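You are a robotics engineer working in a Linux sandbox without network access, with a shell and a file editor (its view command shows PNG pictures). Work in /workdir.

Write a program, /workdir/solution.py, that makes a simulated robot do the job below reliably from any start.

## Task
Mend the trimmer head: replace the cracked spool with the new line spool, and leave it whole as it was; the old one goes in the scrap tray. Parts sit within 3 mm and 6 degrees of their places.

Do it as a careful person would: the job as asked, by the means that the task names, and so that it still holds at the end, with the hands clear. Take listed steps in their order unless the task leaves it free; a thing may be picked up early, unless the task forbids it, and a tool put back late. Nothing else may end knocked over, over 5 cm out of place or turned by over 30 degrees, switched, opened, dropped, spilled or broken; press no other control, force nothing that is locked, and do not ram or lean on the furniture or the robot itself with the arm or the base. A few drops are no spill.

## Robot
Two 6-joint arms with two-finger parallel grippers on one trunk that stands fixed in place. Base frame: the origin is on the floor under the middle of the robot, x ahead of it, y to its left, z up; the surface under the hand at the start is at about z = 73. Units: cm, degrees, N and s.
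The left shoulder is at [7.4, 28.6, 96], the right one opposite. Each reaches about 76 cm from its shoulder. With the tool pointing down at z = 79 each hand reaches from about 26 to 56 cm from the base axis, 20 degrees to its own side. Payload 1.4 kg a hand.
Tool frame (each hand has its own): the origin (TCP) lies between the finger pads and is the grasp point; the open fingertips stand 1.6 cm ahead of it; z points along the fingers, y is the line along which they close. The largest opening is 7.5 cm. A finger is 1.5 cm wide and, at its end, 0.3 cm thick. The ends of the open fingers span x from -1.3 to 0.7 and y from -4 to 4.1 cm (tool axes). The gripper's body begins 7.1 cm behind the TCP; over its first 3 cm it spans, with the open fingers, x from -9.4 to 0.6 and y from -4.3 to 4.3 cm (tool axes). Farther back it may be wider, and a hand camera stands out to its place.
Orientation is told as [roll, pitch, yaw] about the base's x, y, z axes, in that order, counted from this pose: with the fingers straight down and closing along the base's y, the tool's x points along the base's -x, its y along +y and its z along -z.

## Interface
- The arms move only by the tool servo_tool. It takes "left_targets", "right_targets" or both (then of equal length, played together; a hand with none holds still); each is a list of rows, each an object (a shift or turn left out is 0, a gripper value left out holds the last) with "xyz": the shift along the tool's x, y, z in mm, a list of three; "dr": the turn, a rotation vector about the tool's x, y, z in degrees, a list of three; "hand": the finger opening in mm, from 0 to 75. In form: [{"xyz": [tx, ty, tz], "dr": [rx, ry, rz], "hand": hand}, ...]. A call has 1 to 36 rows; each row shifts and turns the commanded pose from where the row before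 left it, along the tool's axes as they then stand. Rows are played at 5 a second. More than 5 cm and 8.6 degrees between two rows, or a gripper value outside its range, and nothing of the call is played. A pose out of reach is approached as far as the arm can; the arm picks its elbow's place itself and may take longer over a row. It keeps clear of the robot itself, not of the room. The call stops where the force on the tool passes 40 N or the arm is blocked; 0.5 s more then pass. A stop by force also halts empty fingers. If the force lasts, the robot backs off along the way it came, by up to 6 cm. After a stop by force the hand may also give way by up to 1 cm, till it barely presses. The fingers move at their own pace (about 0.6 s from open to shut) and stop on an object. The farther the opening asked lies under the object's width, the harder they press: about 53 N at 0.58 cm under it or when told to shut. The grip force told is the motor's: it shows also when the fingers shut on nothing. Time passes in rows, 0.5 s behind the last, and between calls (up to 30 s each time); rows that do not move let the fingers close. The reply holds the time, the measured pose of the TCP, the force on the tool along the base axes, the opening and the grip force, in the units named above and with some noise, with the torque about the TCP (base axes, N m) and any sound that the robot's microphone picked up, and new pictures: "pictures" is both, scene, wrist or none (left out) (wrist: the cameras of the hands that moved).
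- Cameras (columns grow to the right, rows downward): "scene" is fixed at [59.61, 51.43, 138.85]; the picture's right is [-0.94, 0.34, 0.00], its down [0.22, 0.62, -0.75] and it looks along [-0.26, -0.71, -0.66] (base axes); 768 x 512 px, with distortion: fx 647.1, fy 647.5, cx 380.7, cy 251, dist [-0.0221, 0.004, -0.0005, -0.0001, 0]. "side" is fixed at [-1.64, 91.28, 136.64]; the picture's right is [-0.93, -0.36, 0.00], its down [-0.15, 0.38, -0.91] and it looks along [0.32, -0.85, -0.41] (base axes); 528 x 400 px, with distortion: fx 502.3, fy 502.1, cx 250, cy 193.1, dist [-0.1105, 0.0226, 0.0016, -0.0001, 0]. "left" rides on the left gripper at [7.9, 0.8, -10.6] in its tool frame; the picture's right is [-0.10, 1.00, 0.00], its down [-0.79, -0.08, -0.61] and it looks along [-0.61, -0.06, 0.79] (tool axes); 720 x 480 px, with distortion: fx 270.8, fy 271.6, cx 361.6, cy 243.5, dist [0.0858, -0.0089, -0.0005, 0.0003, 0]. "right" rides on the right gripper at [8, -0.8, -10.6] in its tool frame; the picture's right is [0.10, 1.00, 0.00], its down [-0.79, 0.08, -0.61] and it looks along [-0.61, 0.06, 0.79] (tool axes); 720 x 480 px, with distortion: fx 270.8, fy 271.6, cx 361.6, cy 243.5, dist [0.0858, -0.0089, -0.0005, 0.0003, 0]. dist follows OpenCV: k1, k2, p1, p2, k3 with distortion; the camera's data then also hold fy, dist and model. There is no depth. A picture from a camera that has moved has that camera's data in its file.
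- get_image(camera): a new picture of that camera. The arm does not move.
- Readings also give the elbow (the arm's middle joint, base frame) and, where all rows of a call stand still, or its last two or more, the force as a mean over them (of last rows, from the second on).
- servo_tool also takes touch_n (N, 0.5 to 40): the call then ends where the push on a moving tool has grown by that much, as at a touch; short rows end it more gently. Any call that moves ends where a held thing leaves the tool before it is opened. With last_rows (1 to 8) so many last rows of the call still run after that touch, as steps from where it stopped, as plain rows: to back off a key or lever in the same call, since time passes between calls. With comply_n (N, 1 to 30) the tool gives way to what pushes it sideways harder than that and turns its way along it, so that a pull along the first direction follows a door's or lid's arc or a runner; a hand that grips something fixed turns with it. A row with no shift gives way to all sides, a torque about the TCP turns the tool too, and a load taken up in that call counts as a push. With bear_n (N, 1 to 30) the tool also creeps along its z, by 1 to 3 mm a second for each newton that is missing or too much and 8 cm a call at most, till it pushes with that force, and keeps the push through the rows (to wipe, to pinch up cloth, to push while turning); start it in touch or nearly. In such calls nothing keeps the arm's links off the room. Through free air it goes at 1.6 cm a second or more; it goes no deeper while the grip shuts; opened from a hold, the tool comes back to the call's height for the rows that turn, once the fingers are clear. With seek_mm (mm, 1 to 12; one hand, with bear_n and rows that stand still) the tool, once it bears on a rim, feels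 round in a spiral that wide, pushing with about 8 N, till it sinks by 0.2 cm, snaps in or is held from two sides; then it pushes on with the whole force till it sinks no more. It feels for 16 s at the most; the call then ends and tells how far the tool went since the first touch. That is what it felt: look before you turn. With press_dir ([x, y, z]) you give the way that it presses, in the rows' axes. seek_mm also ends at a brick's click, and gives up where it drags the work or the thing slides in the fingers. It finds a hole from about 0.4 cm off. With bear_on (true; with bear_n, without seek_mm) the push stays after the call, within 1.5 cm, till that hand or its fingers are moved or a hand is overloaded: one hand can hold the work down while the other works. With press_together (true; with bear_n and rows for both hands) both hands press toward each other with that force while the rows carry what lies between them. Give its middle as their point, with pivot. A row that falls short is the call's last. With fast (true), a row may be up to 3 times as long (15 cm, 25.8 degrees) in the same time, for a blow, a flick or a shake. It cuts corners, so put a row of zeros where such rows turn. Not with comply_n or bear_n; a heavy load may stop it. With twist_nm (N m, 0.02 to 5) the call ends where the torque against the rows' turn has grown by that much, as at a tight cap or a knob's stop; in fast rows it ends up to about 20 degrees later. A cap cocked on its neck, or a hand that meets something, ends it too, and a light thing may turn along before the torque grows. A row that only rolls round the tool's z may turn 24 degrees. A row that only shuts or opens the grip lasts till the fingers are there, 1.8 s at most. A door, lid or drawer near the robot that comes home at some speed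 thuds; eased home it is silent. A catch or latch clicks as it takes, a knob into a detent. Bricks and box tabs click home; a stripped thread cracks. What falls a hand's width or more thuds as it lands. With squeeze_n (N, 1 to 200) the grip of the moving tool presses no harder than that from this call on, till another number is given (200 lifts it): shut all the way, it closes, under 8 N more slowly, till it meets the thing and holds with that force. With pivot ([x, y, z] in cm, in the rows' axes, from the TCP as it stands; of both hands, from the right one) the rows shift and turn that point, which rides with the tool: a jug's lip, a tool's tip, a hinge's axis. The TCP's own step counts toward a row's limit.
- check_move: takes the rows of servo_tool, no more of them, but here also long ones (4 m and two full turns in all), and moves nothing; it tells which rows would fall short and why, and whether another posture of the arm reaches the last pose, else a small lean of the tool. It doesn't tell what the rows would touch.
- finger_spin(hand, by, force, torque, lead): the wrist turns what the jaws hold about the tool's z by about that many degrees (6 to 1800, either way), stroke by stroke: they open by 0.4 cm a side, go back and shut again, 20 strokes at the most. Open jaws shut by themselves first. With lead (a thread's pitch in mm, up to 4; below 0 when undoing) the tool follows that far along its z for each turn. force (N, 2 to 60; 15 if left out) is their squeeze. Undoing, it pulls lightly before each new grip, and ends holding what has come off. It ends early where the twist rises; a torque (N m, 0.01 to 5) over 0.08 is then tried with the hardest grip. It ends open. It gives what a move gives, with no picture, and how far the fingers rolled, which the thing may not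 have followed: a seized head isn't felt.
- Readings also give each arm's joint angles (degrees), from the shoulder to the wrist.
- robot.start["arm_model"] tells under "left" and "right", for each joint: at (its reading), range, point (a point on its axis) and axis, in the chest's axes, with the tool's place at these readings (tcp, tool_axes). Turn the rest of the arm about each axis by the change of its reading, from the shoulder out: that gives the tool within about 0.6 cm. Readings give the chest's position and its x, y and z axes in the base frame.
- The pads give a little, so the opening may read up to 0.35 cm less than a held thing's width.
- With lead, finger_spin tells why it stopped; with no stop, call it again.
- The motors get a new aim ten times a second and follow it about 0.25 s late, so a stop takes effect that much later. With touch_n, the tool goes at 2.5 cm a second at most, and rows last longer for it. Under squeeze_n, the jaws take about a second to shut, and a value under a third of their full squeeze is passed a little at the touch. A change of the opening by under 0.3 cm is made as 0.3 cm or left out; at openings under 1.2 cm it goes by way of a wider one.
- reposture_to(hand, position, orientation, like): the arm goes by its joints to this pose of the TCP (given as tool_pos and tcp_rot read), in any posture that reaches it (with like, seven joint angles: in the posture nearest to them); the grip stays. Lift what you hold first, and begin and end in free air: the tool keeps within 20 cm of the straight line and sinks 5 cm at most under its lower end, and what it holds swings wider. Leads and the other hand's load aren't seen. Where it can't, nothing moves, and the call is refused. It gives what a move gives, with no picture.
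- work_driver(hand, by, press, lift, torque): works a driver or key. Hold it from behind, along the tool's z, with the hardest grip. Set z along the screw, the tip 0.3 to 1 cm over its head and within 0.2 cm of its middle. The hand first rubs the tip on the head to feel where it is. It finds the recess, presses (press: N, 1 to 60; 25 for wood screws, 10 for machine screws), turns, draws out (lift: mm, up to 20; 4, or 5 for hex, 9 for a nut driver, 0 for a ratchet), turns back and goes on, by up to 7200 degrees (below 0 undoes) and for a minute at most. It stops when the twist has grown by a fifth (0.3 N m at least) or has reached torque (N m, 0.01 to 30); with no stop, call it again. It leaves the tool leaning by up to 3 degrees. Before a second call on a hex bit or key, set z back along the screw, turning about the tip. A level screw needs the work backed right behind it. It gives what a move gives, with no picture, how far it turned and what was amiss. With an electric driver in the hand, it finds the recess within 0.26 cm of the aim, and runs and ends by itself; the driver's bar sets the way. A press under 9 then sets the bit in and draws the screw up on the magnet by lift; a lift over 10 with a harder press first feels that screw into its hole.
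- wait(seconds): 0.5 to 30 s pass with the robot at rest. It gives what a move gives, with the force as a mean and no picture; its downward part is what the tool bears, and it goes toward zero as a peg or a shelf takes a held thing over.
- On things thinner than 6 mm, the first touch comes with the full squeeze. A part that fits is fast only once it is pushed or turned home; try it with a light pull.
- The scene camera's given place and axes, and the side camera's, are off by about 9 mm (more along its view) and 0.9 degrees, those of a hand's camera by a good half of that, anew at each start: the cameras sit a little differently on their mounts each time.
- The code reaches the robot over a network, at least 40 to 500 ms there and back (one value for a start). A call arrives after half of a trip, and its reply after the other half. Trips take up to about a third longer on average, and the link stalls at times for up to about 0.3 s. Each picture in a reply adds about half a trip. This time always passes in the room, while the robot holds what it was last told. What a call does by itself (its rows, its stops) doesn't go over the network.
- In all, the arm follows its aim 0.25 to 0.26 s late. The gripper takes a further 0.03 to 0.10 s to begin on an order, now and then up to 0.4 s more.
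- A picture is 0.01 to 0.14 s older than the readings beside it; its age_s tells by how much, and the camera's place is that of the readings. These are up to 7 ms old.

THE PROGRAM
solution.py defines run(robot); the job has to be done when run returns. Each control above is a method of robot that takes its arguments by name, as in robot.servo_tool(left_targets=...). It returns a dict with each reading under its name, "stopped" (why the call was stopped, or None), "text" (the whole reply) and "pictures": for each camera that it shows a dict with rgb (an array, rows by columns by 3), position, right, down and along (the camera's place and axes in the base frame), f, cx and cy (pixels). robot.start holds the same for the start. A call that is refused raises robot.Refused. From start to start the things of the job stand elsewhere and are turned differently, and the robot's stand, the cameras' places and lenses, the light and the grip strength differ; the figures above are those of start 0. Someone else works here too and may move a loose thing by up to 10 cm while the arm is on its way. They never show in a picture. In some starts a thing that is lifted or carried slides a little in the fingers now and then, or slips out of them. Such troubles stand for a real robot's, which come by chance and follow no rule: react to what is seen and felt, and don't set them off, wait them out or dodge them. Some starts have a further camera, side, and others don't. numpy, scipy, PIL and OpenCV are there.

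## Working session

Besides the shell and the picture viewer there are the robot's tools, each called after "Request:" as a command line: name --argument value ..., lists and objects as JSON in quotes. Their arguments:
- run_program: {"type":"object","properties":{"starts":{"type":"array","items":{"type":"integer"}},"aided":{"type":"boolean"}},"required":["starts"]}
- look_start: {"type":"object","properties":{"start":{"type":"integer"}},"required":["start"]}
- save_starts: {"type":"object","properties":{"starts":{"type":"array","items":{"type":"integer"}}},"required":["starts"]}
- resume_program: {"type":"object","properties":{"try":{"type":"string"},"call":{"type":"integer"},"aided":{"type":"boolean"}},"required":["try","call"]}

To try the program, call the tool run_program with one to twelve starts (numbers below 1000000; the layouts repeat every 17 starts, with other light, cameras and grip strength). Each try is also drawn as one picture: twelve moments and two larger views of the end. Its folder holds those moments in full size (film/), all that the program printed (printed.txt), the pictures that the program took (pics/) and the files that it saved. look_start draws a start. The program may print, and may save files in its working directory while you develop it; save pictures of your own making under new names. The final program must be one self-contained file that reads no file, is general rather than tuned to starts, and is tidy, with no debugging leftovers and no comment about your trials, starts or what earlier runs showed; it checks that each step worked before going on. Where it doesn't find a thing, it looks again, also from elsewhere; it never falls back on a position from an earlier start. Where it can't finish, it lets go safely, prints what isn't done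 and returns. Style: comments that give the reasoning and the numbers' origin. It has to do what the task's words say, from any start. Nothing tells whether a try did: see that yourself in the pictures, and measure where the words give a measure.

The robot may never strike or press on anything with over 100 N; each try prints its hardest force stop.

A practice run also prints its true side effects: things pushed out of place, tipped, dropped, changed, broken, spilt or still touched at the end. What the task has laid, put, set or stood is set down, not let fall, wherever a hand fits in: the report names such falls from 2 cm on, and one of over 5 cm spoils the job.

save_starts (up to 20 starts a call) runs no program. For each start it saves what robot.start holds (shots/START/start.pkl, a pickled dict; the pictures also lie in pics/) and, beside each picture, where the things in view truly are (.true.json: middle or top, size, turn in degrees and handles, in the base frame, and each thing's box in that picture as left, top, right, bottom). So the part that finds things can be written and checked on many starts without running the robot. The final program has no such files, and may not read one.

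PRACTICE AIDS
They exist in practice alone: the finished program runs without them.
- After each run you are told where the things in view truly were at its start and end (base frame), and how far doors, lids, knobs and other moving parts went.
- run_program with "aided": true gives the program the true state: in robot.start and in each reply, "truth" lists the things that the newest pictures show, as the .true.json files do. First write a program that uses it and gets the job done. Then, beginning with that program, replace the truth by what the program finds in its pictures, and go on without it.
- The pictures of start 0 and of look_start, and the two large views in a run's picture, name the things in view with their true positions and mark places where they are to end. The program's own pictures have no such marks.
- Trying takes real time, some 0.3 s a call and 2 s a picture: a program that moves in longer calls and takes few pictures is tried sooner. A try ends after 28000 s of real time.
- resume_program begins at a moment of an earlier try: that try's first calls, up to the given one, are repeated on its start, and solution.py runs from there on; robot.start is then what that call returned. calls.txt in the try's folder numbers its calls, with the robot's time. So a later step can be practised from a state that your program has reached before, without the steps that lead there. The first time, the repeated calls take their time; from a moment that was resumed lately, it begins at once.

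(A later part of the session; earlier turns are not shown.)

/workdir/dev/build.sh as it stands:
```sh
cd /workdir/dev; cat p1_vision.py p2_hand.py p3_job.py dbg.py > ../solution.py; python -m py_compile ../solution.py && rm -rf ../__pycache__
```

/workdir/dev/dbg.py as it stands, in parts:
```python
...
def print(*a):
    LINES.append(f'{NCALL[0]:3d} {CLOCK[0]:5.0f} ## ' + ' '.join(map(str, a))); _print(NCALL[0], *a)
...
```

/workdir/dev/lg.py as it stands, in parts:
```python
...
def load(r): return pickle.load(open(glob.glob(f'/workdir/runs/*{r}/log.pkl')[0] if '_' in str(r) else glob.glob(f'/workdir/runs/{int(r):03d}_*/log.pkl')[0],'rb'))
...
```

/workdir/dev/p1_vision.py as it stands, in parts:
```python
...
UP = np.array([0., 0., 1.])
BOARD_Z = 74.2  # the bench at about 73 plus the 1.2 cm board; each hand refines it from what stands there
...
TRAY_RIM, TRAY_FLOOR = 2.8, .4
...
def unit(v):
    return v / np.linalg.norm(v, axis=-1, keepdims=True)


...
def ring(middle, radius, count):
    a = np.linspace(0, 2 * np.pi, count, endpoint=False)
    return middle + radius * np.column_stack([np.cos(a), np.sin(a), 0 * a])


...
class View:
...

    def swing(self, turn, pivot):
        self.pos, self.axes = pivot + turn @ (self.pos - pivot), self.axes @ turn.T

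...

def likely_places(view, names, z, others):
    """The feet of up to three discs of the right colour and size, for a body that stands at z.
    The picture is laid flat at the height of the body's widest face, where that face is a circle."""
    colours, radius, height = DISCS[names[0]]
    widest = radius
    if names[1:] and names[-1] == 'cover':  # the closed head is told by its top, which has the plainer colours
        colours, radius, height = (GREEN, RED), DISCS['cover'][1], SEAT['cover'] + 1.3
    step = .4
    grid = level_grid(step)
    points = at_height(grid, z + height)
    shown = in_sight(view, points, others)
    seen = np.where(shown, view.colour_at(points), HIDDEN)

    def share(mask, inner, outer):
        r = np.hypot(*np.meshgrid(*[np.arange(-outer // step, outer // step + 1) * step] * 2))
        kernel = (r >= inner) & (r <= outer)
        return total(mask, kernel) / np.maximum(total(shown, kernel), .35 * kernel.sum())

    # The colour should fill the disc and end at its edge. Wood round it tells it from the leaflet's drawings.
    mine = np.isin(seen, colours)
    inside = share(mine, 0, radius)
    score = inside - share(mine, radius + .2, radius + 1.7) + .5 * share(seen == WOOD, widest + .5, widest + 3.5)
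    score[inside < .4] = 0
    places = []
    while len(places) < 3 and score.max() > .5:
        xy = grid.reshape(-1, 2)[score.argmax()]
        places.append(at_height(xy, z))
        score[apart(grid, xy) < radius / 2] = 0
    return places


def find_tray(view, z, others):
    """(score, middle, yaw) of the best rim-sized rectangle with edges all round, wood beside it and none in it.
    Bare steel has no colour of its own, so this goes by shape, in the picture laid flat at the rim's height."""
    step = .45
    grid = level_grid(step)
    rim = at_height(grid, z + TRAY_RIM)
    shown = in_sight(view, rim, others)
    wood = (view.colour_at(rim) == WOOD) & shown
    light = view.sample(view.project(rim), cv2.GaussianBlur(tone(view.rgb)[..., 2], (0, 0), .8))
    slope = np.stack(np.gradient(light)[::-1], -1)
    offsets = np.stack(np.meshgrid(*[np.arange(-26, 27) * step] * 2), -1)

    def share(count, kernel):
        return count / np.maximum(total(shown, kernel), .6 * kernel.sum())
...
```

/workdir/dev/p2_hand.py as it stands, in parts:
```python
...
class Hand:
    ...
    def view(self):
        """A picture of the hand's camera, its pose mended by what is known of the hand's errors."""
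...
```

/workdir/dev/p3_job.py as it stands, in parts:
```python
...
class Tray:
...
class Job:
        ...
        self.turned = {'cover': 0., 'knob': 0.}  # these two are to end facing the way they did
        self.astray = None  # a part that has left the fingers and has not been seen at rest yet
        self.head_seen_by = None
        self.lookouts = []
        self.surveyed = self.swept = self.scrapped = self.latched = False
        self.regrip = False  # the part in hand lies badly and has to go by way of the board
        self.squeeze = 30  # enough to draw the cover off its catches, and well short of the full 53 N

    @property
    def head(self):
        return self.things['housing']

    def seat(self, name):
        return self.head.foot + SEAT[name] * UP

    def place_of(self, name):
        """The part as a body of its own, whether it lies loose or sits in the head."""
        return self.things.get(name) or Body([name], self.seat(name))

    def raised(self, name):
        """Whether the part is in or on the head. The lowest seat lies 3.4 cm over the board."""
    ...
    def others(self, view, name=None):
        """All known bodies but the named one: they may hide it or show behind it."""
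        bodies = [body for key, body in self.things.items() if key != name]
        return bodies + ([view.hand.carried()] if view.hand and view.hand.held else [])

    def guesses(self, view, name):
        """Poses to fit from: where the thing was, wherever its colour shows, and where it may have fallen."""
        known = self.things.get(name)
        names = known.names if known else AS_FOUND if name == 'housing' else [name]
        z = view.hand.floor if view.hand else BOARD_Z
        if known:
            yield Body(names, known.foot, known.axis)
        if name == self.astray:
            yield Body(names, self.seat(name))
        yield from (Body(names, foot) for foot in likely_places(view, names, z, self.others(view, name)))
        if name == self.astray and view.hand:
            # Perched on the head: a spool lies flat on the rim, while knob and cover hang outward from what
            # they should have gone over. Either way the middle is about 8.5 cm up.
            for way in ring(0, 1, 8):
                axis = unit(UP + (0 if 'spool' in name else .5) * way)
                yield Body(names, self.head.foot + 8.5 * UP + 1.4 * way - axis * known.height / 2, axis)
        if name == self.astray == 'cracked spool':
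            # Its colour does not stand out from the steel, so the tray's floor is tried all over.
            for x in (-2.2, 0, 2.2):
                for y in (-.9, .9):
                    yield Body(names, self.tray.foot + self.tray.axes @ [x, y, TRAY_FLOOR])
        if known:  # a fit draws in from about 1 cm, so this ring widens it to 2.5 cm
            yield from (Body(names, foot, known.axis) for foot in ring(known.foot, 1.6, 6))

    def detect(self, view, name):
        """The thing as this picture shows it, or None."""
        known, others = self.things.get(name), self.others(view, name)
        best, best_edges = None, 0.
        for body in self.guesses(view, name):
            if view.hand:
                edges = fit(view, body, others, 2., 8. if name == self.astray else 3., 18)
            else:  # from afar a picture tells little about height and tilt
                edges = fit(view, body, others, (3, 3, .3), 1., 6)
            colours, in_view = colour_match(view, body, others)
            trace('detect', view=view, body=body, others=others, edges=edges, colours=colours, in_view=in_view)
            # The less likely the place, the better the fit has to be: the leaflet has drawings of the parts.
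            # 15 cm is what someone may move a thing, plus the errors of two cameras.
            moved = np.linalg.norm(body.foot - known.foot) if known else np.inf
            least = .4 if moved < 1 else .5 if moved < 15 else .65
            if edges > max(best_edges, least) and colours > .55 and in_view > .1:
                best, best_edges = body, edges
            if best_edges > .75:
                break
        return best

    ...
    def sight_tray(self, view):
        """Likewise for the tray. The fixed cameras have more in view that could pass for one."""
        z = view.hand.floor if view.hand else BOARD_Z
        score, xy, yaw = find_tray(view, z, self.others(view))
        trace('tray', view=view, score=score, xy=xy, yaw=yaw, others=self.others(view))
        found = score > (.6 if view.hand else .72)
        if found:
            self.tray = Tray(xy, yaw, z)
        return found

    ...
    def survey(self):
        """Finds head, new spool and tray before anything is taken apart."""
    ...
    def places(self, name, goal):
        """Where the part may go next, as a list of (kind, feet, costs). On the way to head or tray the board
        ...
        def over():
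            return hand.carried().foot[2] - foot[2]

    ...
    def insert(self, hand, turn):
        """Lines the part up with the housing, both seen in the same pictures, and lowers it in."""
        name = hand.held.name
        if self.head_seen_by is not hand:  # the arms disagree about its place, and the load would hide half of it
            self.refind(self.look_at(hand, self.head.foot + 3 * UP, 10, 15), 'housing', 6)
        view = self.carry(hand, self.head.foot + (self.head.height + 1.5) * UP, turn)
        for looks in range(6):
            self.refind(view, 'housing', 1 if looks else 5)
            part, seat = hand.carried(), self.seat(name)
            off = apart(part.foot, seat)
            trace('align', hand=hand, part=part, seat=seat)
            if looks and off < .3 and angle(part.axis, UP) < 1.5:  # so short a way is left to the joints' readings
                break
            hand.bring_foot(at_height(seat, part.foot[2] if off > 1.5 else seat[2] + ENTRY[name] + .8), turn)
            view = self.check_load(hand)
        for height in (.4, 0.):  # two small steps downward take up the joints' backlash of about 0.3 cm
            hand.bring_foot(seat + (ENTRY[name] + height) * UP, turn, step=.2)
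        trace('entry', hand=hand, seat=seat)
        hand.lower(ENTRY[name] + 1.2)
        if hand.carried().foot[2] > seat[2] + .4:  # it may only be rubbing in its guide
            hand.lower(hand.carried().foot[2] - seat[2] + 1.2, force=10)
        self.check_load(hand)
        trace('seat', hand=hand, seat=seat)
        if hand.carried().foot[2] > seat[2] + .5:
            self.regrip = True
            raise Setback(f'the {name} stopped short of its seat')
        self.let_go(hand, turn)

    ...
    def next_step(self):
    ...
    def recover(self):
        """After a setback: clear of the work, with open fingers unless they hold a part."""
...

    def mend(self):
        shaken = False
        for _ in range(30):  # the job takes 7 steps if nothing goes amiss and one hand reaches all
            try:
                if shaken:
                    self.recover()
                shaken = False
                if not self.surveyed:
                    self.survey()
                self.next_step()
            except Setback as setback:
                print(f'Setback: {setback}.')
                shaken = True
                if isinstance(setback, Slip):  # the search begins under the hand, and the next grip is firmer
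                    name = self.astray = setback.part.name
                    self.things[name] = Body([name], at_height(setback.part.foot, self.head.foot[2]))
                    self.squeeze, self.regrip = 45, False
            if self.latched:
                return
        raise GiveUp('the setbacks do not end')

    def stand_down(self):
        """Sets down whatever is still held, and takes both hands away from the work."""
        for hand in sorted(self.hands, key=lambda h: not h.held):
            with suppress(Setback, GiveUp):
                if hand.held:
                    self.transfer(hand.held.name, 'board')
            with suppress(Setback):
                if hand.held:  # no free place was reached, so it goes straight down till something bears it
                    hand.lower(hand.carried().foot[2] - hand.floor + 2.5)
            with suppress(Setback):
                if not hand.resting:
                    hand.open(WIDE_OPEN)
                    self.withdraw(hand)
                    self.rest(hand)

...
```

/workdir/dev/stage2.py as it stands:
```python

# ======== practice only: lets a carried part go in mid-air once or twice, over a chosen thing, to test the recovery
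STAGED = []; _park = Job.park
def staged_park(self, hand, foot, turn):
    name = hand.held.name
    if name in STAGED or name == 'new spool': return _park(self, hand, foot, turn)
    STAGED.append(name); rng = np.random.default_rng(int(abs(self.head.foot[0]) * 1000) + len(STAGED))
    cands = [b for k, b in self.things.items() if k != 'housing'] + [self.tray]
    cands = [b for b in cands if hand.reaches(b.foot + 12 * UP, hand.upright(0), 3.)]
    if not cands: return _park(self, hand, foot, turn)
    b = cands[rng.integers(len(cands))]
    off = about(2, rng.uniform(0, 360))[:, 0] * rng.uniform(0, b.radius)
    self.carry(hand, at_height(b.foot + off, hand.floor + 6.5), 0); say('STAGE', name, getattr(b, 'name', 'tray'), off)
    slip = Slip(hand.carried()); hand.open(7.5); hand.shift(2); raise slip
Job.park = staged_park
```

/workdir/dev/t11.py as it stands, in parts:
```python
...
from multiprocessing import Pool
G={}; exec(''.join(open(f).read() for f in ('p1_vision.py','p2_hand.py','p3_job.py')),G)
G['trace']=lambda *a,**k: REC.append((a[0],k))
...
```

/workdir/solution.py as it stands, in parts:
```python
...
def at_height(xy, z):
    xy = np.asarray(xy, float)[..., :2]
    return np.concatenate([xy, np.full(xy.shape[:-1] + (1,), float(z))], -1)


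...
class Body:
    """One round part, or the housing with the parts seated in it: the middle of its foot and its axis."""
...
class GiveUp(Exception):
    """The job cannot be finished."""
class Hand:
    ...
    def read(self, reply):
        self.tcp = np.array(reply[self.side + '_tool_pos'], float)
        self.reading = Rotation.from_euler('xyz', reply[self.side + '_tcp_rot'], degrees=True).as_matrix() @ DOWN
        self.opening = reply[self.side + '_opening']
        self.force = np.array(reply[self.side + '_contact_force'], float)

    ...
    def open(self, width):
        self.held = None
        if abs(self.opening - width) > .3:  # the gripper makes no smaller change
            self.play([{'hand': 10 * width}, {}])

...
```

```bash
cd /workdir/dev; python - <<'E'
s=open('p3_job.py').read()
a='''            self.regrip = True
            return max(fallen, key=lambda name: self.things[name].foot[2])
'''
b='''            self.regrip = True
            return fallen[-1]  # the things are listed as they came to rest, so this one lies on top
'''
assert a in s; s=s.replace(a,b)
a=s[s.index("    def mend(self):"):s.index("    def stand_down(self):")]
b='''    def mend(self):
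        setbacks = 0  # since the last step that worked
        for _ in range(30):  # the job takes 7 steps if nothing goes amiss and one hand reaches all
            try:
                if setbacks:
                    self.recover()
                if not self.surveyed:
                    self.survey()
                self.next_step()
                setbacks = 0
            except Setback as setback:
                print(f'Setback: {setback}.')
                setbacks += 1
                if isinstance(setback, Slip):  # the search begins under the hand, and the next grip is firmer
                    name = self.astray = setback.part.name
                    self.things[name] = Body([name], at_height(setback.part.foot, self.head.foot[2]))
                    self.squeeze, self.regrip = 45, False
            if self.latched:
                return
            if setbacks > 8:  # twice what a moved part and a slip together can cause; more would only push things about
                break
        raise GiveUp('the setbacks do not end')

'''
s=s.replace(a,b)
open('p3_job.py','w').write(s)
E
awk 'length>120{print FILENAME": "FNR" "length}' p3_job.py | head; sh build.sh; cat stage2.py >> ../solution.py; cat dbg.py | head -60
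```

```text
p3_job.py: 171 144


# ======== practice wrapper (not part of the final program)
import pickle, traceback, time
np.set_printoptions(precision=2, suppress=True, linewidth=200)
TN = {'housing': 'trimmer head', 'cover': 'head cover', 'knob': 'bump knob', 'new spool': 'new line spool', 'cracked spool': 'cracked spool'}
LOG = []; TRUTH = {}; LINES = []; CLOCK = [0]; NCALL = [0]; _print = print
def print(*a):
    LINES.append(f'{NCALL[0]:3d} {CLOCK[0]:5.0f} ## ' + ' '.join(map(str, a))); _print(NCALL[0], *a)
def say(*a): LINES.append(f'{NCALL[0]:3d} {CLOCK[0]:5.0f} ' + ' '.join(str(round(float(x), 2)) if isinstance(x, (float, np.floating)) else str(x) for x in a))
def true_of(n):
    t = TRUTH.get(TN[n])
    return '' if not t else f"T{t['centre'][:2]} z{t['foot_top_z'][0]} t{t['tilt']}"
def pack(b): return (b.names, b.foot.copy(), b.axis.copy())
def packv(v):
    if not hasattr(v, 'id'):
        v.id = len(LOG); LOG.append(('pic', cv2.imencode('.png', v.rgb[..., ::-1].astype('uint8'))[1], v.clear.astype(bool).tobytes() and np.packbits(v.clear), dict(TRUTH), NCALL[0]))
    return dict(id=v.id, pos=v.pos.copy(), axes=v.axes.copy(), f=v.f, centre=v.centre, dist=v.dist, hand=v.hand and (v.hand.side, v.hand.tcp.copy(), v.hand.R, v.hand.opening, v.hand.floor))
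def trace(tag, **k):
    if tag in ('detect', 'held'):
        b = k['body']; v = k['view']
        LOG.append((tag, packv(v), pack(b), [pack(o) for o in k['others']], k['edges'], k.get('colours'), k.get('in_view')))
        say(tag, f'#{len(LOG)-1}', v.hand.side if v.hand else 'fixed', b.names[0], len(b.names), b.foot, 'tilt', angle(b.axis, UP), 'e', k['edges'], 'c', k.get('colours', ''), 'v', k.get('in_view', ''), true_of(b.names[0]))
    elif tag == 'tray':
        LOG.append((tag, packv(k['view']), k['score'], k['xy'], k['yaw'], [pack(o) for o in k.get('others', [])])); t = TRUTH.get('scrap tray')
        say(tag, f'#{len(LOG)-1}', k['score'], k['xy'], k['yaw'], t and (t['centre'], t['yaw']))
    elif tag == 'grip': say(tag, k['name'], k['hand'].side, Rotation.from_matrix(k['R'] @ DOWN).as_euler('xyz', degrees=True), k['cost'])
    elif tag == 'place': say(tag, *k['best']); LOG.append(('wood', np.packbits(k['job'].wood), k['best']))
    elif tag == 'near': say(tag, k['hand'].tcp - k['tcp'], 'F', k['hand'].force)
    elif tag == 'closed': say(tag, k['name'], k['hand'].tcp, k['hand'].opening, 'F', k['hand'].force)
    elif tag == 'down': say(tag, k['hand'].carried().foot - k['foot'], k['borne'], 'F', k['hand'].force)
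    elif tag == 'align':
        n = k['part'].names[0]; a, b = TRUTH.get(TN[n]), TRUTH.get('trimmer head')
        say(tag, k['part'].foot - k['seat'], angle(k['part'].axis, UP), *(('true', np.subtract(a['centre'], b['centre']) + [0, 0, 3.2 - SEAT[n] - k['part'].height / 2], a['tilt']) if a and b else ()))
    elif tag in ('entry', 'seat'): say(tag, k['hand'].carried().foot - k['seat'], angle(k['hand'].carried().axis, UP), 'F', k['hand'].force)
    elif tag == 'pressed': say(tag, k['hand'].tcp, k['hand'].force)
    else: say(tag, *[x for n, v in k.items() for x in (n, pack(v) if isinstance(v, Body) else v)])
class Proxy:
    def __init__(s, r): s.r = r; s.start = r.start; s.Refused = r.Refused; s.note(r.start)
    def note(s, o):
        for t in o.get('truth') or []:
            if 'centre' in t: TRUTH[t['name']] = t
        CLOCK[0] = o.get('clock', CLOCK[0])
    def __getattr__(s, name):
        def call(**k):
            o = getattr(s.r, name)(**k); NCALL[0] += 1; s.note(o)
            if name != 'get_image':
                h = 'left' if 'left_targets' in k else 'right'
                LOG.append(('call', NCALL[0], k, {a: b for a, b in o.items() if a not in ('pictures', 'truth', 'text')}))
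                if o.get('heard') or 'out of reach' in o['text'] or (o['stopped'] and 'as much' not in o['stopped']):
                    say('!!', o.get('heard'), (o['stopped'] or '')[:90], [v for a, v in o.items() if 'out of reach' in a], o[h + '_tool_pos'])
            return o
        return call
_run = run
def run(robot):
    try: _run(Proxy(robot))
    except Exception: print(traceback.format_exc()[-900:])
    finally:
        open('trace.txt', 'w').write('\n'.join(LINES) + '\n'); pickle.dump(LOG, open('log.pkl', 'wb'))
```

Request:
run_program --starts '[4]' --aided true

```text
start 4: the program ran to its end; ended at 250 s after 136 calls; force stops 0; side effects: none; picture: runs/028_start4/film.png
truly, at the start (base frame, cm): trimmer head middle [35.9, -2.2, 77.4], turned -109.0 degrees; new line spool middle [34.9, -21.1, 76.2], turned -143.0 degrees; bump knob middle [35.9, -2.2, 81.8], turned -109.0 degrees; head cover middle [35.9, -2.2, 81.0], turned -109.0 degrees; scrap tray top [49.3, 16.6, 74.6], turned 88.0 degrees; trimmer head board middle [41.0, -5.0, 73.6], turned -92.0 degrees; scrap tray middle [49.3, 16.6, 75.6], turned -92.0 degrees
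truly, at the end (base frame, cm): trimmer head middle [35.9, -2.2, 77.4], turned -109.0 degrees; new line spool middle [34.9, -21.1, 76.2], turned -143.0 degrees; bump knob middle [35.9, -2.2, 81.8], turned -109.0 degrees; head cover middle [36.7, -34.0, 75.5], turned -115.0 degrees; cracked spool middle [35.9, -2.2, 79.6], turned -109.0 degrees; scrap tray top [49.3, 16.7, 74.6], turned 88.0 degrees
25 Setback: the cover slipped from the fingers.
33 Looking for the cover from elsewhere.
38 Setback: the cover was not under the hand.
45 Looking for the cover from elsewhere.
50 Setback: the cover was not under the hand.
57 Looking for the cover from elsewhere.
60 Setback: the cover was not under the hand.
62 Looking for the cover from elsewhere.
65 Setback: the cover was not under the hand.
67 Looking for the cover from elsewhere.
89 Setback: the cover was not under the hand.
91 Looking for the cover from elsewhere.
96 Setback: the cover was not under the hand.
103 Looking for the cover from elsewhere.
106 Setback: the cover was not under the hand.
124 Setback: the cover did not come to rest at the height of its place.
124 Giving up, as the setbacks do not end.
136 Not done: the cracked spool is not in the scrap tray; the new spool is not fitted; the knob is not fitted; the cover is not fitted; the cover is not known to be fast.
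```

```bash
cd /workdir/dev; sed -n '14,200p' ../runs/028_start4/trace.txt | awk '!/detect/ || ($0 ~ / e 0\.[4-9]/ || $0 ~ / e 1\.0/)' | cut -c1-175 | head -90
```

```text
 23    37 held #27 right cover 1 [ 37.9  -21.66  85.21] tilt 0.26 e 0.79 c  v  T[38.0, -21.8] z85.2 t1
 23    37 STAGE cover new spool [ 2.87 -0.26  0.  ]
 25    42 ## Setback: the cover slipped from the fingers.
 26    42 detect #34 right cover 1 [ 37.8  -21.73  74.95] tilt 21.31 e 0.58 c 0.98 v 0.88 T[38.1, -21.8] z73.9 t25
 26    42 detect #35 right cover 1 [ 37.83 -21.19  74.77] tilt 18.93 e 0.51 c 0.98 v 0.82 T[38.1, -21.8] z73.9 t25
 26    42 detect #44 right cover 1 [ 37.88 -21.72  74.58] tilt 19.6 e 0.56 c 0.99 v 0.77 T[38.1, -21.8] z73.9 t25
 26    42 detect #45 right cover 1 [ 37.9  -21.08  74.5 ] tilt 18.1 e 0.53 c 0.98 v 0.72 T[38.1, -21.8] z73.9 t25
 26    42 detect #48 right cover 1 [ 38.73 -21.81  71.15] tilt 6.04 e 0.57 c 0.94 v 0.5 T[38.1, -21.8] z73.9 t25
 26    42 detect #49 right cover 1 [ 38.74 -21.82  71.18] tilt 7.1 e 0.61 c 0.94 v 0.49 T[38.1, -21.8] z73.9 t25
 26    42 grip cover right [ 0. -5. 20.] 35.56
 28    46 detect #52 right cover 1 [ 38.42 -21.61  72.47] tilt 8.82 e 0.58 c 0.92 v 0.48 T[38.1, -21.8] z73.9 t25
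 28    46 detect #56 right cover 1 [ 38.42 -21.61  72.48] tilt 8.45 e 0.53 c 0.92 v 0.48 T[38.1, -21.8] z73.9 t25
 28    46 detect #57 right cover 1 [ 38.45 -21.62  72.43] tilt 8.76 e 0.53 c 0.92 v 0.49 T[38.1, -21.8] z73.9 t25
 28    46 detect #59 right cover 1 [ 38.4  -21.61  72.51] tilt 8.77 e 0.58 c 0.92 v 0.49 T[38.1, -21.8] z73.9 t25
 28    46 detect #60 right cover 1 [ 38.45 -21.61  72.38] tilt 8.61 e 0.56 c 0.92 v 0.49 T[38.1, -21.8] z73.9 t25
 28    46 detect #61 right cover 1 [ 38.45 -21.62  72.41] tilt 8.87 e 0.56 c 0.92 v 0.49 T[38.1, -21.8] z73.9 t25
 33    57 ## Looking for the cover from elsewhere.
 34    57 lookout tcp [ 30.68 -23.62  93.15] rpy [ 0. -5.  0.] middle [ 38.42 -21.61  72.47] cost -11.8
 38    60 detect #98 fixed cover 1 [ 38.32 -22.    72.48] tilt 8.84 e 0.65 c 0.65 v 0.55 T[38.0, -21.7] z73.8 t25
 38    60 detect #99 fixed cover 1 [ 37.96 -21.6   74.21] tilt 0.02 e 0.5 c 0.64 v 0.62 T[38.0, -21.7] z73.8 t25
 38    60 detect #100 fixed cover 1 [ 37.96 -21.58  74.21] tilt 0.02 e 0.49 c 0.64 v 0.62 T[38.0, -21.7] z73.8 t25
 38    60 detect #101 fixed cover 1 [ 38.33 -21.99  72.48] tilt 8.83 e 0.65 c 0.65 v 0.55 T[38.0, -21.7] z73.8 t25
 38    60 detect #102 fixed cover 1 [ 38.33 -21.99  72.48] tilt 8.83 e 0.63 c 0.66 v 0.55 T[38.0, -21.7] z73.8 t25
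 38    60 detect #103 fixed cover 1 [ 38.31 -21.99  72.49] tilt 8.84 e 0.63 c 0.65 v 0.55 T[38.0, -21.7] z73.8 t25
 38    60 detect #104 fixed cover 1 [ 38.31 -22.    72.49] tilt 8.84 e 0.65 c 0.65 v 0.55 T[38.0, -21.7] z73.8 t25
 38    60 detect #105 fixed cover 1 [ 38.31 -22.    72.48] tilt 8.83 e 0.65 c 0.65 v 0.55 T[38.0, -21.7] z73.8 t25
 38    60 detect #106 fixed cover 1 [ 38.33 -22.    72.48] tilt 8.83 e 0.65 c 0.65 v 0.55 T[38.0, -21.7] z73.8 t25
 38    60 ## Setback: the cover was not under the hand.
 38    60 grip cover right [0. 0. 0.] 30.18
 40    66 detect #109 right cover 1 [ 38.62 -22.41  71.77] tilt 1.63 e 0.43 c 0.9 v 0.47 T[38.0, -21.7] z73.8 t25
 40    66 detect #116 right cover 1 [ 36.07 -20.74  70.21] tilt 0.24 e 0.78 c 0.19 v 0.08 T[38.0, -21.7] z73.8 t25
 40    66 detect #117 right cover 1 [ 38.63 -22.42  71.75] tilt 1.62 e 0.41 c 0.9 v 0.47 T[38.0, -21.7] z73.8 t25
 40    66 detect #118 right cover 1 [ 38.68 -22.45  71.64] tilt 1.41 e 0.43 c 0.9 v 0.47 T[38.0, -21.7] z73.8 t25
 45    77 ## Looking for the cover from elsewhere.
 46    77 lookout tcp [ 31.76 -28.89  93.15] rpy [  0.   0. -10.] middle [ 38.96 -22.61  71.78] cost -11.71
 48    81 detect #136 right cover 1 [ 40.05 -21.86  71.71] tilt 0.59 e 0.41 c 0.9 v 0.49 T[37.8, -21.4] z73.6 t25
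 48    81 detect #143 right cover 1 [ 39.74 -21.9   72.21] tilt 0.79 e 0.42 c 0.89 v 0.48 T[37.8, -21.4] z73.6 t25
 50    81 detect #155 fixed cover 1 [ 38.27 -21.82  71.78] tilt 0.02 e 0.57 c 0.9 v 0.54 T[37.8, -21.4] z73.6 t25
 50    81 detect #156 fixed cover 1 [ 37.7  -21.33  74.2 ] tilt 0.04 e 0.5 c 0.9 v 0.6 T[37.8, -21.4] z73.6 t25
 50    81 detect #157 fixed cover 1 [ 37.74 -21.36  74.19] tilt 0.02 e 0.57 c 0.89 v 0.6 T[37.8, -21.4] z73.6 t25
 50    81 detect #158 fixed cover 1 [ 37.3  -21.23  74.21] tilt 0.04 e 0.55 c 0.89 v 0.59 T[37.8, -21.4] z73.6 t25
 50    81 detect #159 fixed cover 1 [ 38.29 -21.83  71.78] tilt 0.02 e 0.55 c 0.9 v 0.55 T[37.8, -21.4] z73.6 t25
 50    81 detect #160 fixed cover 1 [ 38.27 -21.82  71.78] tilt 0.03 e 0.55 c 0.9 v 0.54 T[37.8, -21.4] z73.6 t25
 50    81 detect #161 fixed cover 1 [ 38.27 -21.8   71.79] tilt 0.02 e 0.54 c 0.9 v 0.54 T[37.8, -21.4] z73.6 t25
 50    81 detect #162 fixed cover 1 [ 38.25 -21.82  71.79] tilt 0.02 e 0.55 c 0.9 v 0.54 T[37.8, -21.4] z73.6 t25
 50    81 detect #163 fixed cover 1 [ 38.25 -21.83  71.78] tilt 0.02 e 0.55 c 0.91 v 0.54 T[37.8, -21.4] z73.6 t25
 50    81 detect #164 fixed cover 1 [ 38.29 -21.85  71.78] tilt 0.02 e 0.57 c 0.9 v 0.55 T[37.8, -21.4] z73.6 t25
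 50    81 ## Setback: the cover was not under the hand.
 50    81 grip cover right [0. 0. 0.] 33.32
 52    87 detect #167 right cover 1 [ 38.78 -22.21  71.63] tilt 1.9 e 0.45 c 0.91 v 0.46 T[37.8, -21.4] z73.6 t25
 52    87 detect #171 right cover 1 [ 38.68 -22.15  71.85] tilt 1.81 e 0.45 c 0.91 v 0.46 T[37.8, -21.4] z73.6 t25
 52    87 detect #172 right cover 1 [ 38.87 -19.96  71.56] tilt 1.34 e 0.43 c 0.91 v 0.46 T[37.8, -21.4] z73.6 t25
 52    87 detect #173 right cover 1 [ 36.23 -20.73  70.23] tilt 0.26 e 0.67 c 0.36 v 0.06 T[37.8, -21.4] z73.6 t25
 52    87 detect #174 right cover 1 [ 36.21 -20.83  70.65] tilt 0.58 e 0.69 c 0.36 v 0.07 T[37.8, -21.4] z73.6 t25
 52    87 detect #175 right cover 1 [ 38.6  -22.08  71.99] tilt 1.32 e 0.46 c 0.91 v 0.46 T[37.8, -21.4] z73.6 t25
 52    87 detect #176 right cover 1 [ 38.7  -22.17  71.81] tilt 1.95 e 0.46 c 0.91 v 0.46 T[37.8, -21.4] z73.6 t25
 57    98 ## Looking for the cover from elsewhere.
 58    98 lookout tcp [ 36.93 -22.65  93.15] rpy [-0.  5. 30.] middle [ 38.88 -22.19  72.  ] cost -11.63
 60   102 detect #194 right cover 1 [ 38.82 -21.91  71.65] tilt 1.13 e 0.51 c 0.94 v 0.57 T[37.8, -21.3] z73.5 t25
 60   102 detect #196 right cover 1 [ 38.72 -21.91  72.16] tilt 1.25 e 0.49 c 0.94 v 0.57 T[37.8, -21.3] z73.5 t25
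 60   102 detect #198 right cover 1 [ 38.84 -21.92  71.55] tilt 1.09 e 0.54 c 0.95 v 0.56 T[37.8, -21.3] z73.5 t25
 60   102 detect #200 right cover 1 [ 39.24 -22.    69.97] tilt 0.27 e 0.61 c 0.94 v 0.56 T[37.8, -21.3] z73.5 t25
 60   102 detect #201 right cover 1 [ 38.72 -21.91  72.26] tilt 0.95 e 0.45 c 0.94 v 0.57 T[37.8, -21.3] z73.5 t25
 60   102 detect #202 right cover 1 [ 39.26 -22.01  69.92] tilt 0.32 e 0.61 c 0.94 v 0.56 T[37.8, -21.3] z73.5 t25
 60   102 detect #203 right cover 1 [ 39.28 -22.01  69.86] tilt 0.29 e 0.65 c 0.94 v 0.56 T[37.8, -21.3] z73.5 t25
 60   102 ## Setback: the cover was not under the hand.
 60   102 grip cover right [0. 0. 0.] 42.78
 62   107 detect #210 right cover 1 [ 38.86 -22.32  71.85] tilt 1.2 e 0.4 c 0.9 v 0.48 T[37.8, -21.3] z73.5 t25
 62   107 detect #211 right cover 1 [ 39.13 -19.53  71.16] tilt 1.69 e 0.43 c 0.89 v 0.47 T[37.8, -21.3] z73.5 t25
 62   107 detect #215 right cover 1 [ 38.91 -22.37  71.7 ] tilt 1.53 e 0.42 c 0.89 v 0.48 T[37.8, -21.3] z73.5 t25
 62   107 ## Looking for the cover from elsewhere.
 63   107 lookout tcp [ 38.26 -27.98  93.15] rpy [ 0.  0. 50.] middle [ 39.36 -21.93  69.87] cost -11.26
 65   113 detect #218 right cover 1 [ 39.3  -20.47  70.29] tilt 0.15 e 0.75 c 0.94 v 0.56 T[37.8, -21.3] z73.5 t25
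 65   113 detect #219 right cover 1 [ 39.2  -20.6   70.67] tilt 1.33 e 0.68 c 0.95 v 0.56 T[37.8, -21.3] z73.5 t25
 65   113 detect #220 right cover 1 [ 39.21 -20.61  70.69] tilt 1.35 e 0.65 c 0.95 v 0.56 T[37.8, -21.3] z73.5 t25
 65   113 detect #222 right cover 1 [ 39.34 -20.44  70.18] tilt 0.79 e 0.74 c 0.94 v 0.56 T[37.8, -21.3] z73.5 t25
 65   113 detect #223 right cover 1 [ 39.31 -20.44  70.22] tilt 0.27 e 0.71 c 0.94 v 0.56 T[37.8, -21.3] z73.5 t25
 65   113 detect #224 right cover 1 [ 39.31 -20.45  70.23] tilt 0.33 e 0.7 c 0.94 v 0.56 T[37.8, -21.3] z73.5 t25
 65   113 detect #226 right cover 1 [ 39.32 -20.47  70.26] tilt 0.79 e 0.73 c 0.94 v 0.56 T[37.8, -21.3] z73.5 t25
 65   113 detect #227 right cover 1 [ 39.33 -20.45  70.23] tilt 0.78 e 0.73 c 0.94 v 0.56 T[37.8, -21.3] z73.5 t25
 65   113 ## Setback: the cover was not under the hand.
 65   113 grip cover right [ 0.  0. 10.] 40.64
 67   118 detect #230 right cover 1 [ 38.72 -19.67  71.71] tilt 2.04 e 0.43 c 0.9 v 0.48 T[37.8, -21.3] z73.5 t25
```

```bash
cd /workdir/dev; cat > t16.py <<'E'
# distribution of accepted detections' height against the hand's floor, in past unstaged runs
import pickle,glob,numpy as np
out=[]
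for f in sorted(glob.glob('/workdir/runs/02[0156]_*/log.pkl')):
    L=pickle.load(open(f,'rb'))
    for i,e in enumerate(L):
        if e[0]=='detect' and e[1]['hand'] and e[4]>.5 and e[5]>.55 and e[6]>.1:
            dz=e[2][1][2]-e[1]['hand'][4]
            if dz<-1.0: out.append((round(dz,2),f.split('/')[3],i,e[2][0][0],round(e[4],2),round(float(np.linalg.norm(e[2][1]-e[1]['pos'])),1)))
for o in sorted(out)[:40]: print(o)
print(len(out))
E
python t16.py
```

```text
(np.float64(-2.48), '026_start125', 6, 'new spool', np.float64(0.8), 50.0)
(np.float64(-1.46), '026_start132', 6, 'housing', np.float64(0.93), 39.9)
(np.float64(-1.23), '025_start244', 72, 'housing', np.float64(0.82), 24.5)
(np.float64(-1.13), '025_start215', 146, 'housing', np.float64(0.56), 25.6)
(np.float64(-1.1), '020_start104', 1, 'housing', np.float64(0.87), 41.3)
(np.float64(-1.09), '021_start121', 1, 'housing', np.float64(0.88), 39.8)
(np.float64(-1.08), '021_start115', 6, 'housing', np.float64(0.92), 34.6)
(np.float64(-1.03), '020_start108', 6, 'housing', np.float64(0.95), 34.7)
(np.float64(-1.01), '026_start131', 1, 'housing', np.float64(0.85), 41.4)
(np.float64(-1.0), '025_start235', 98, 'housing', np.float64(0.9), 42.9)
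10
```

```bash
cd /workdir/dev; python - <<'E'
s=open('p3_job.py').read()
a=s[s.index("        yield from (Body(names, foot) for foot in likely_places"):s.index("        if name == self.astray == 'cracked spool':")]
b='''        places = likely_places(view, names, z, self.others(view, name))
        yield from (Body(names, foot) for foot in places)
        if name == self.astray and view.hand:
            for way in ring(0, 1, 8):
                # Perched on the head: a spool lies flat on the rim, while knob and cover hang outward from what
                # they should have gone over. Either way the middle is about 8.5 cm up.
                axis = unit(UP + (0 if 'spool' in name else .5) * way)
                yield Body(names, self.head.foot + 8.5 * UP + 1.4 * way - axis * known.height / 2, axis)
                # Leaning on something by about 22 degrees, and so lifted along the ray on which it was spotted.
                for foot in places[:2]:
                    lift = (view.pos - foot) * .37 * known.radius / (view.pos[2] - z)
                    yield Body(names, foot + lift, unit(UP + .4 * way))
'''
s=s.replace(a,b)
a='''            if edges > max(best_edges, least) and colours > .55 and in_view > .1:
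'''
b='''            # Nothing lies under the board, whose height a camera tells to 1 cm plus 4 % of the distance.
            sunk = self.ground(view) - body.foot[2] > 1 + .04 * np.linalg.norm(body.foot - view.pos)
            if edges > max(best_edges, least) and colours > .55 and in_view > .1 and not sunk:
'''
assert a in s; s=s.replace(a,b)
s=s.replace("self.ground(view)","view.floor")
assert s.count("        z = view.hand.floor if view.hand else BOARD_Z\n")==2
s=s.replace("        z = view.hand.floor if view.hand else BOARD_Z\n","")
s=s.replace("likely_places(view, names, z, self.others(view, name))","likely_places(view, names, self.others(view, name))")
s=s.replace("(view.pos[2] - z)","(view.pos[2] - view.floor)")
s=s.replace("find_tray(view, z, self.others(view))","find_tray(view, self.others(view))").replace("Tray(xy, yaw, z)\n        return","Tray(xy, yaw, view.floor)\n        return")
s=s.replace("view.hand.floor","view.floor")
open('p3_job.py','w').write(s)
s=open('p1_vision.py').read()
s=s.replace('''    def swing(self, turn, pivot):''','''    @property
    def floor(self):
        return self.hand.floor if self.hand else BOARD_Z

    def swing(self, turn, pivot):''')
s=s.replace("def likely_places(view, names, z, others):","def likely_places(view, names, others):").replace("for a body that stands at z.","for a body that stands on the board.")
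s=s.replace("points = at_height(grid, z + height)","points = at_height(grid, view.floor + height)").replace("places.append(at_height(xy, z))","places.append(at_height(xy, view.floor))")
s=s.replace("def find_tray(view, z, others):","def find_tray(view, others):").replace("rim = at_height(grid, z + TRAY_RIM)","rim = at_height(grid, view.floor + TRAY_RIM)")
open('p1_vision.py','w').write(s)
E
grep -n "\bz\b" p3_job.py; grep -n "view.floor" p1_vision.py p3_job.py; cat t11.py | head -40; cat stage.py
```

```text
20:    def __init__(self, xy, yaw, z):
21:        self.foot, self.axes = at_height(xy, z), about(2, yaw)
237:        tries = [((0, 0, 0), .3, 3., 6)] + [((x, 0, z), 1., 10., 16) for z in (0, 1.2) for x in (0, -1.2, 1.2)]
547:        z = hand.tcp[2]
551:            hand.shift(z + .3 - hand.tcp[2])
p1_vision.py:433:    points = at_height(grid, view.floor + height)
p1_vision.py:450:        places.append(at_height(xy, view.floor))
p1_vision.py:460:    rim = at_height(grid, view.floor + TRAY_RIM)
p3_job.py:84:                    lift = (view.pos - foot) * .37 * known.radius / (view.pos[2] - view.floor)
p3_job.py:110:            sunk = view.floor - body.foot[2] > 1 + .04 * np.linalg.norm(body.foot - view.pos)
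p3_job.py:143:            self.tray = Tray(xy, yaw, view.floor)
p3_job.py:149:        ground = at_height(MAP, view.floor)
p3_job.py:151:        shown &= np.linalg.norm(ground - view.pos, axis=-1) < 2 * (view.pos[2] - view.floor)
import pickle,glob,sys,json,numpy as np
from multiprocessing import Pool
G={}; exec(''.join(open(f).read() for f in ('p1_vision.py','p2_hand.py','p3_job.py')),G)
G['trace']=lambda *a,**k: REC.append((a[0],k))
REC=[]
class R:
    def __init__(s,st): s.start=st
    def get_image(s,camera): return {'pictures':{camera:s.start['pictures'][camera]}}
def one(d):
    st=pickle.load(open(d+'/start.pkl','rb')); job=G['Job'](R(st)); T={}
    for f in glob.glob(d+'/pics/*.true.json'):
        j=json.load(open(f))
        for t in (j if isinstance(j,list) else j.get('things',[])):
            if 'centre' in t: T[t['name']]=t
    views=[*(h.view() for h in job.hands),*job.fixed_views()]; out=[d.split('/')[-1]]
    for n,tn in (('housing','trimmer head'),('new spool','new line spool')):
        k=next((i for i,v in enumerate(views) if job.sight(v,n)),None)
        out+= [n,k, None if k is None else round(float(np.linalg.norm(job.things[n].foot[:2]-T[tn]['centre'][:2])),1)]
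    k=next((i for i,v in enumerate(views) if job.sight_tray(v)),None)
    out+=['tray',k,None if k is None else (round(float(np.linalg.norm(job.tray.foot[:2]-T['scrap tray']['centre'][:2])),1),round(REC[-1][1]['score'],2))]
    return ' '.join(map(str,out))
if __name__=='__main__':
    with Pool(2) as p:
        for l in p.imap(one,sorted(glob.glob('/workdir/shots/*'),key=lambda d:int(d.split('/')[-1]))): print(l)

# ======== practice only: sets each part down off-centre on the head once, to test the recovery
STAGED = set(); _insert = Job.insert
def staged_insert(self, hand, turn):
    name = hand.held.name
    if name in STAGED: return _insert(self, hand, turn)
    STAGED.add(name); rng = np.random.default_rng(int(abs(self.head.foot[0]) * 1000) + len(STAGED))
    self.refind(self.look_at(hand, self.head.foot + 3 * UP, 10, 15), 'housing', 6)
    off = about(2, rng.uniform(0, 360))[:, 0] * rng.uniform(.6, 2.2)
    foot = self.head.foot + off + (self.head.height + 1.5) * UP
    self.carry(hand, foot, turn); hand.bring_foot(foot, turn)
    hand.lower(6, 4); say('STAGE', name, off, hand.carried().foot - self.head.foot)
    slip = Slip(hand.carried()); hand.open(7.5); hand.shift(2); raise slip
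Job.insert = staged_insert
```

```bash
cd /workdir/dev; sh build.sh; cat stage2.py >> ../solution.py; sed -n 168,173p p3_job.py | cut -c1-150
```

```text
        tcp[..., 2] += self.headroom(tcp[:, :, None] + hand.corners() @ poses.transpose(0, 2, 1)).max(-1).clip(0)
        disc = np.vstack([ring(middle, share * radius, 10) for share in (.2, .6, 1)])
        cost = hand.strain(tcp, poses) / 2 - 15 * hand.would_show(tcp, poses, disc)
        cost += np.linalg.norm(tcp - middle, axis=-1) / 8 + apart(tcp, hand.tcp) / 30
        cost += OUT_OF_REACH * ~hand.reaches(tcp, poses, 2.)
        cost += 2 * sum(apart(tcp, tried) < 5 for tried in self.lookouts)  # the same look would fail the same way
```

Request:
run_program --starts '[4,3,5,7,9,10]' --aided true

```text
start 4: the program ran to its end; ended at 405 s after 215 calls; force stops 0; side effects: none; picture: runs/029_start4/film.png
truly, at the start (base frame, cm): trimmer head middle [35.9, -2.2, 77.4], turned -109.0 degrees; new line spool middle [34.9, -21.1, 76.2], turned -143.0 degrees; bump knob middle [35.9, -2.2, 81.8], turned -109.0 degrees; head cover middle [35.9, -2.2, 81.0], turned -109.0 degrees; scrap tray top [49.3, 16.6, 74.6], turned 88.0 degrees; trimmer head board middle [41.0, -5.0, 73.6], turned -92.0 degrees; scrap tray middle [49.3, 16.6, 75.6], turned -92.0 degrees
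truly, at the end (base frame, cm): trimmer head middle [35.9, -2.2, 77.4], turned -109.0 degrees; new line spool middle [35.9, -2.2, 79.6], turned -126.0 degrees; bump knob middle [36.0, -2.2, 81.8], turned -110.0 degrees; head cover middle [35.9, -2.2, 81.0], turned -110.0 degrees; cracked spool middle [49.0, 17.1, 76.6], turned -90.0 degrees; scrap tray top [49.3, 16.6, 74.6], turned 88.0 degrees
25 Setback: the cover slipped from the fingers.
65 Setback: the knob slipped from the fingers.
215 The head is mended and the old spool is in the tray.

start 3: the program ran to its end; ended at 134 s after 101 calls; force stops 0; side effects: th knob on the floor; picture: runs/029_start3/film.png
truly, at the start (base frame, cm): trimmer head middle [47.0, -13.2, 77.4], turned -93.0 degrees; new line spool middle [42.9, -33.8, 76.2], turned 79.0 degrees; bump knob middle [47.0, -13.2, 81.8], turned -93.0 degrees; head cover middle [47.0, -13.2, 81.0], turned -93.0 degrees; scrap tray top [53.8, 15.3, 74.6], turned 92.0 degrees; trimmer head board middle [46.9, -6.8, 73.6], turned -88.0 degrees; scrap tray middle [53.8, 15.3, 75.6], turned -88.0 degrees
truly, at the end (base frame, cm): trimmer head middle [47.0, -13.2, 77.4], turned -93.0 degrees; new line spool middle [43.0, -33.8, 76.2], turned 78.0 degrees; head cover middle [38.6, 2.4, 75.5], turned -86.0 degrees; cracked spool middle [47.0, -13.2, 79.6], turned -93.0 degrees; scrap tray top [53.8, 15.3, 74.6], turned 92.0 degrees
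25 Setback: the cover slipped from the fingers.
66 Setback: the knob slipped from the fingers.
67 Looking for the knob from elsewhere.
100 Giving up, as the knob was not found.
101 Not done: the cracked spool is not in the scrap tray; the new spool is not fitted; the knob is not fitted; the cover is not fitted; the cover is not known to be fast.

start 5: the program ran to its end; ended at 341 s after 221 calls; force stops 0; side effects: none; picture: runs/029_start5/film.png
truly, at the start (base frame, cm): trimmer head middle [44.9, 0.2, 77.4], turned -113.0 degrees; new line spool middle [42.9, -24.6, 76.2], turned -166.0 degrees; bump knob middle [44.9, 0.2, 81.8], turned -113.0 degrees; head cover middle [44.9, 0.2, 81.0], turned -113.0 degrees; scrap tray top [57.9, 21.6, 74.6], turned 89.0 degrees; trimmer head board middle [49.9, -0.2, 73.6], turned -91.0 degrees; scrap tray middle [57.9, 21.6, 75.6], turned -91.0 degrees
truly, at the end (base frame, cm): trimmer head middle [44.9, 0.2, 77.4], turned -113.0 degrees; new line spool middle [44.9, 0.3, 79.6], turned -147.0 degrees; bump knob middle [44.9, 0.3, 81.8], turned -112.0 degrees; head cover middle [44.9, 0.2, 81.0], turned -114.0 degrees; cracked spool middle [57.1, 21.8, 76.6], turned -93.0 degrees; scrap tray top [57.9, 21.6, 74.6], turned 89.0 degrees
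25 Setback: the cover slipped from the fingers.
64 Setback: the knob slipped from the fingers.
149 Setback: the knob was not where it had been.
221 The head is mended and the old spool is in the tray.

start 7: the program ran to its end; ended at 315 s after 213 calls; force stops 0; side effects: none; picture: runs/029_start7/film.png
truly, at the start (base frame, cm): trimmer head middle [31.7, 6.4, 77.4], turned -102.0 degrees; new line spool middle [43.5, -19.7, 76.2], turned -106.0 degrees; bump knob middle [31.7, 6.4, 81.8], turned -102.0 degrees; head cover middle [31.7, 6.4, 81.0], turned -102.0 degrees; scrap tray top [44.1, 25.9, 74.6], turned 87.0 degrees; trimmer head board middle [35.4, 4.3, 73.6], turned -93.0 degrees; scrap tray middle [44.1, 25.9, 75.6], turned -93.0 degrees; trimmer head leaflet middle [66.3, -1.7, 86.3], turned -88.0 degrees
truly, at the end (base frame, cm): trimmer head middle [31.7, 6.4, 77.4], turned -102.0 degrees; new line spool middle [31.8, 6.4, 79.6], turned -76.0 degrees; bump knob middle [31.7, 6.4, 81.8], turned -102.0 degrees; head cover middle [31.7, 6.4, 81.0], turned -96.0 degrees; cracked spool middle [43.8, 25.7, 76.6], turned -72.0 degrees; scrap tray top [44.1, 25.9, 74.6], turned 87.0 degrees; scrap tray middle [44.1, 25.9, 75.6], turned -93.0 degrees
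24 Setback: the cover slipped from the fingers.
63 Setback: the knob slipped from the fingers.
213 The head is mended and the old spool is in the tray.

start 9: the program ran to its end; ended at 340 s after 210 calls; force stops 2, the hardest at 49 N; side effects: none; picture: runs/029_start9/film.png
truly, at the start (base frame, cm): trimmer head middle [31.1, -6.8, 77.4], turned -102.0 degrees; new line spool middle [44.6, -25.4, 76.2], turned 129.0 degrees; bump knob middle [31.1, -6.8, 81.8], turned -102.0 degrees; head cover middle [31.1, -6.8, 81.0], turned -102.0 degrees; scrap tray top [44.6, 15.6, 74.6], turned 89.0 degrees; trimmer head board middle [36.8, -6.3, 73.6], turned -91.0 degrees; scrap tray middle [44.6, 15.6, 75.6], turned -91.0 degrees; trimmer head leaflet middle [67.3, -0.5, 86.3], turned -89.0 degrees
truly, at the end (base frame, cm): trimmer head middle [31.1, -6.8, 77.4], turned -102.0 degrees; new line spool middle [31.2, -6.7, 79.6], turned 159.0 degrees; bump knob middle [34.3, -18.2, 76.0], turned -155.0 degrees; head cover middle [31.3, -26.4, 75.5], turned -100.0 degrees; cracked spool middle [44.4, 16.3, 76.6], turned -82.0 degrees; scrap tray top [44.6, 15.6, 74.6], turned 89.0 degrees; scrap tray middle [44.6, 15.6, 75.6], turned -91.0 degrees
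24 Setback: the cover slipped from the fingers.
64 Setback: the knob slipped from the fingers.
134 Setback: the fingers shut to 5.5 cm, which is not the width of the knob.
145 Setback: stopped in row 3 (right hand): the force on the tool passed its limit at 44 N (the readings are from after the stop); the commanded pose is now the measured one.
156 Setback: the fingers shut to 5.18 cm, which is not the width of the knob.
161 Looking for the knob from elsewhere.
166 Setback: the knob was not under the hand.
168 Looking for the knob from elsewhere.
171 Setback: the knob was not under the hand.
176 Setback: the knob was not where it had been.
186 Setback: the fingers met something on the way down to the knob.
197 Setback: the fingers shut to 5.18 cm, which is not the width of the knob.
207 Setback: stopped in row 3 (right hand): the force on the tool passed its limit at 49 N (the readings are from after the stop); the commanded pose is now the measured one.
207 Giving up, as the setbacks do not end.
210 Not done: the knob is not fitted; the cover is not fitted; the cover is not known to be fast.

start 10: the program ran to its end; ended at 83 s after 52 calls; force stops 0; side effects: none; picture: runs/029_start10/film.png
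truly, at the start (base frame, cm): trimmer head middle [36.1, 2.9, 77.4], turned -115.0 degrees; new line spool middle [38.5, -23.6, 76.2], turned -153.0 degrees; bump knob middle [36.1, 2.9, 81.8], turned -115.0 degrees; head cover middle [36.1, 2.9, 81.0], turned -115.0 degrees; scrap tray top [47.8, 23.6, 74.6], turned 90.0 degrees; trimmer head board middle [40.3, 1.6, 73.6], turned -90.0 degrees; scrap tray middle [47.8, 23.6, 75.6], turned -90.0 degrees; trimmer head leaflet middle [71.9, -2.7, 86.3], turned -87.0 degrees
truly, at the end (base frame, cm): trimmer head middle [36.1, 2.9, 77.4], turned -115.0 degrees; new line spool middle [38.5, -23.6, 76.2], turned -153.0 degrees; bump knob middle [36.1, 2.9, 81.8], turned -115.0 degrees; head cover middle [56.5, 30.9, 76.5], turned -99.0 degrees; cracked spool middle [36.1, 2.9, 79.6], turned -115.0 degrees; scrap tray top [47.8, 23.6, 74.6], turned 90.0 degrees; scrap tray middle [47.8, 23.6, 75.6], turned -90.0 degrees
25 Setback: the cover slipped from the fingers.
51 Setback: no hand reaches the cover and a place for it.
51 Giving up, as no hand reaches the cover and a place for it.
52 Not done: the cracked spool is not in the scrap tray; the new spool is not fitted; the knob is not fitted; the cover is not fitted; the cover is not known to be fast.
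```

```bash
cd /workdir/dev; sh build.sh; tail -3 ../solution.py; cat sm.py
```

```text
    except Exception: print(traceback.format_exc()[-900:])
    finally:
        open('trace.txt', 'w').write('\n'.join(LINES) + '\n'); pickle.dump(LOG, open('log.pkl', 'wb'))
import sys,glob,re,pickle,numpy as np
for d in sorted(sum([glob.glob(f'/workdir/runs/{int(a):03d}_*') for a in sys.argv[1:]],[]),key=lambda d:(d.split('/')[-1][:3],int(d.split('start')[-1]))):
    T=open(d+'/trace.txt').read().split('\n'); g=lambda k:[l for l in T if re.match(r' *\d+ +\d+ '+k,l)]
    pull=[l.split()[6] for l in g('pull')]
    tray=[float(l.split()[4]) for l in g('tray')]
    held=[float(re.search(r' e (\S+)',l).group(1)) for l in g('held')]
    tilt=[float(re.search(r' tilt (\S+)',l).group(1)) for l in g('held')]
    fails=sum(float(re.search(r' e (\S+)',l).group(1))<.62 for l in g('detect'))
    st=[(np.linalg.norm(np.array(re.search(r'\[(.*)\]',l).group(1).split(),float)),float(l.split()[-1])) for l in g('settle')]
    snd=''.join('s' if 'snap' in l else 'p' if 'pop' in l else '['+l[10:70]+']' for l in g('!!'))
    print(d.split('/')[-1],'pull',*pull,'tray',min(tray,default=0),'held',min(held,default=0),'tilt',max(tilt,default=0),'fails',fails,'settle',np.max(st,0).round(2) if st else '','grips',''.join(l.split('[')[0].split()[-1][0] for l in g('grip')),'aligns',len(g('align')),snd,'|'.join(l[13:] for l in g('##')))
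```

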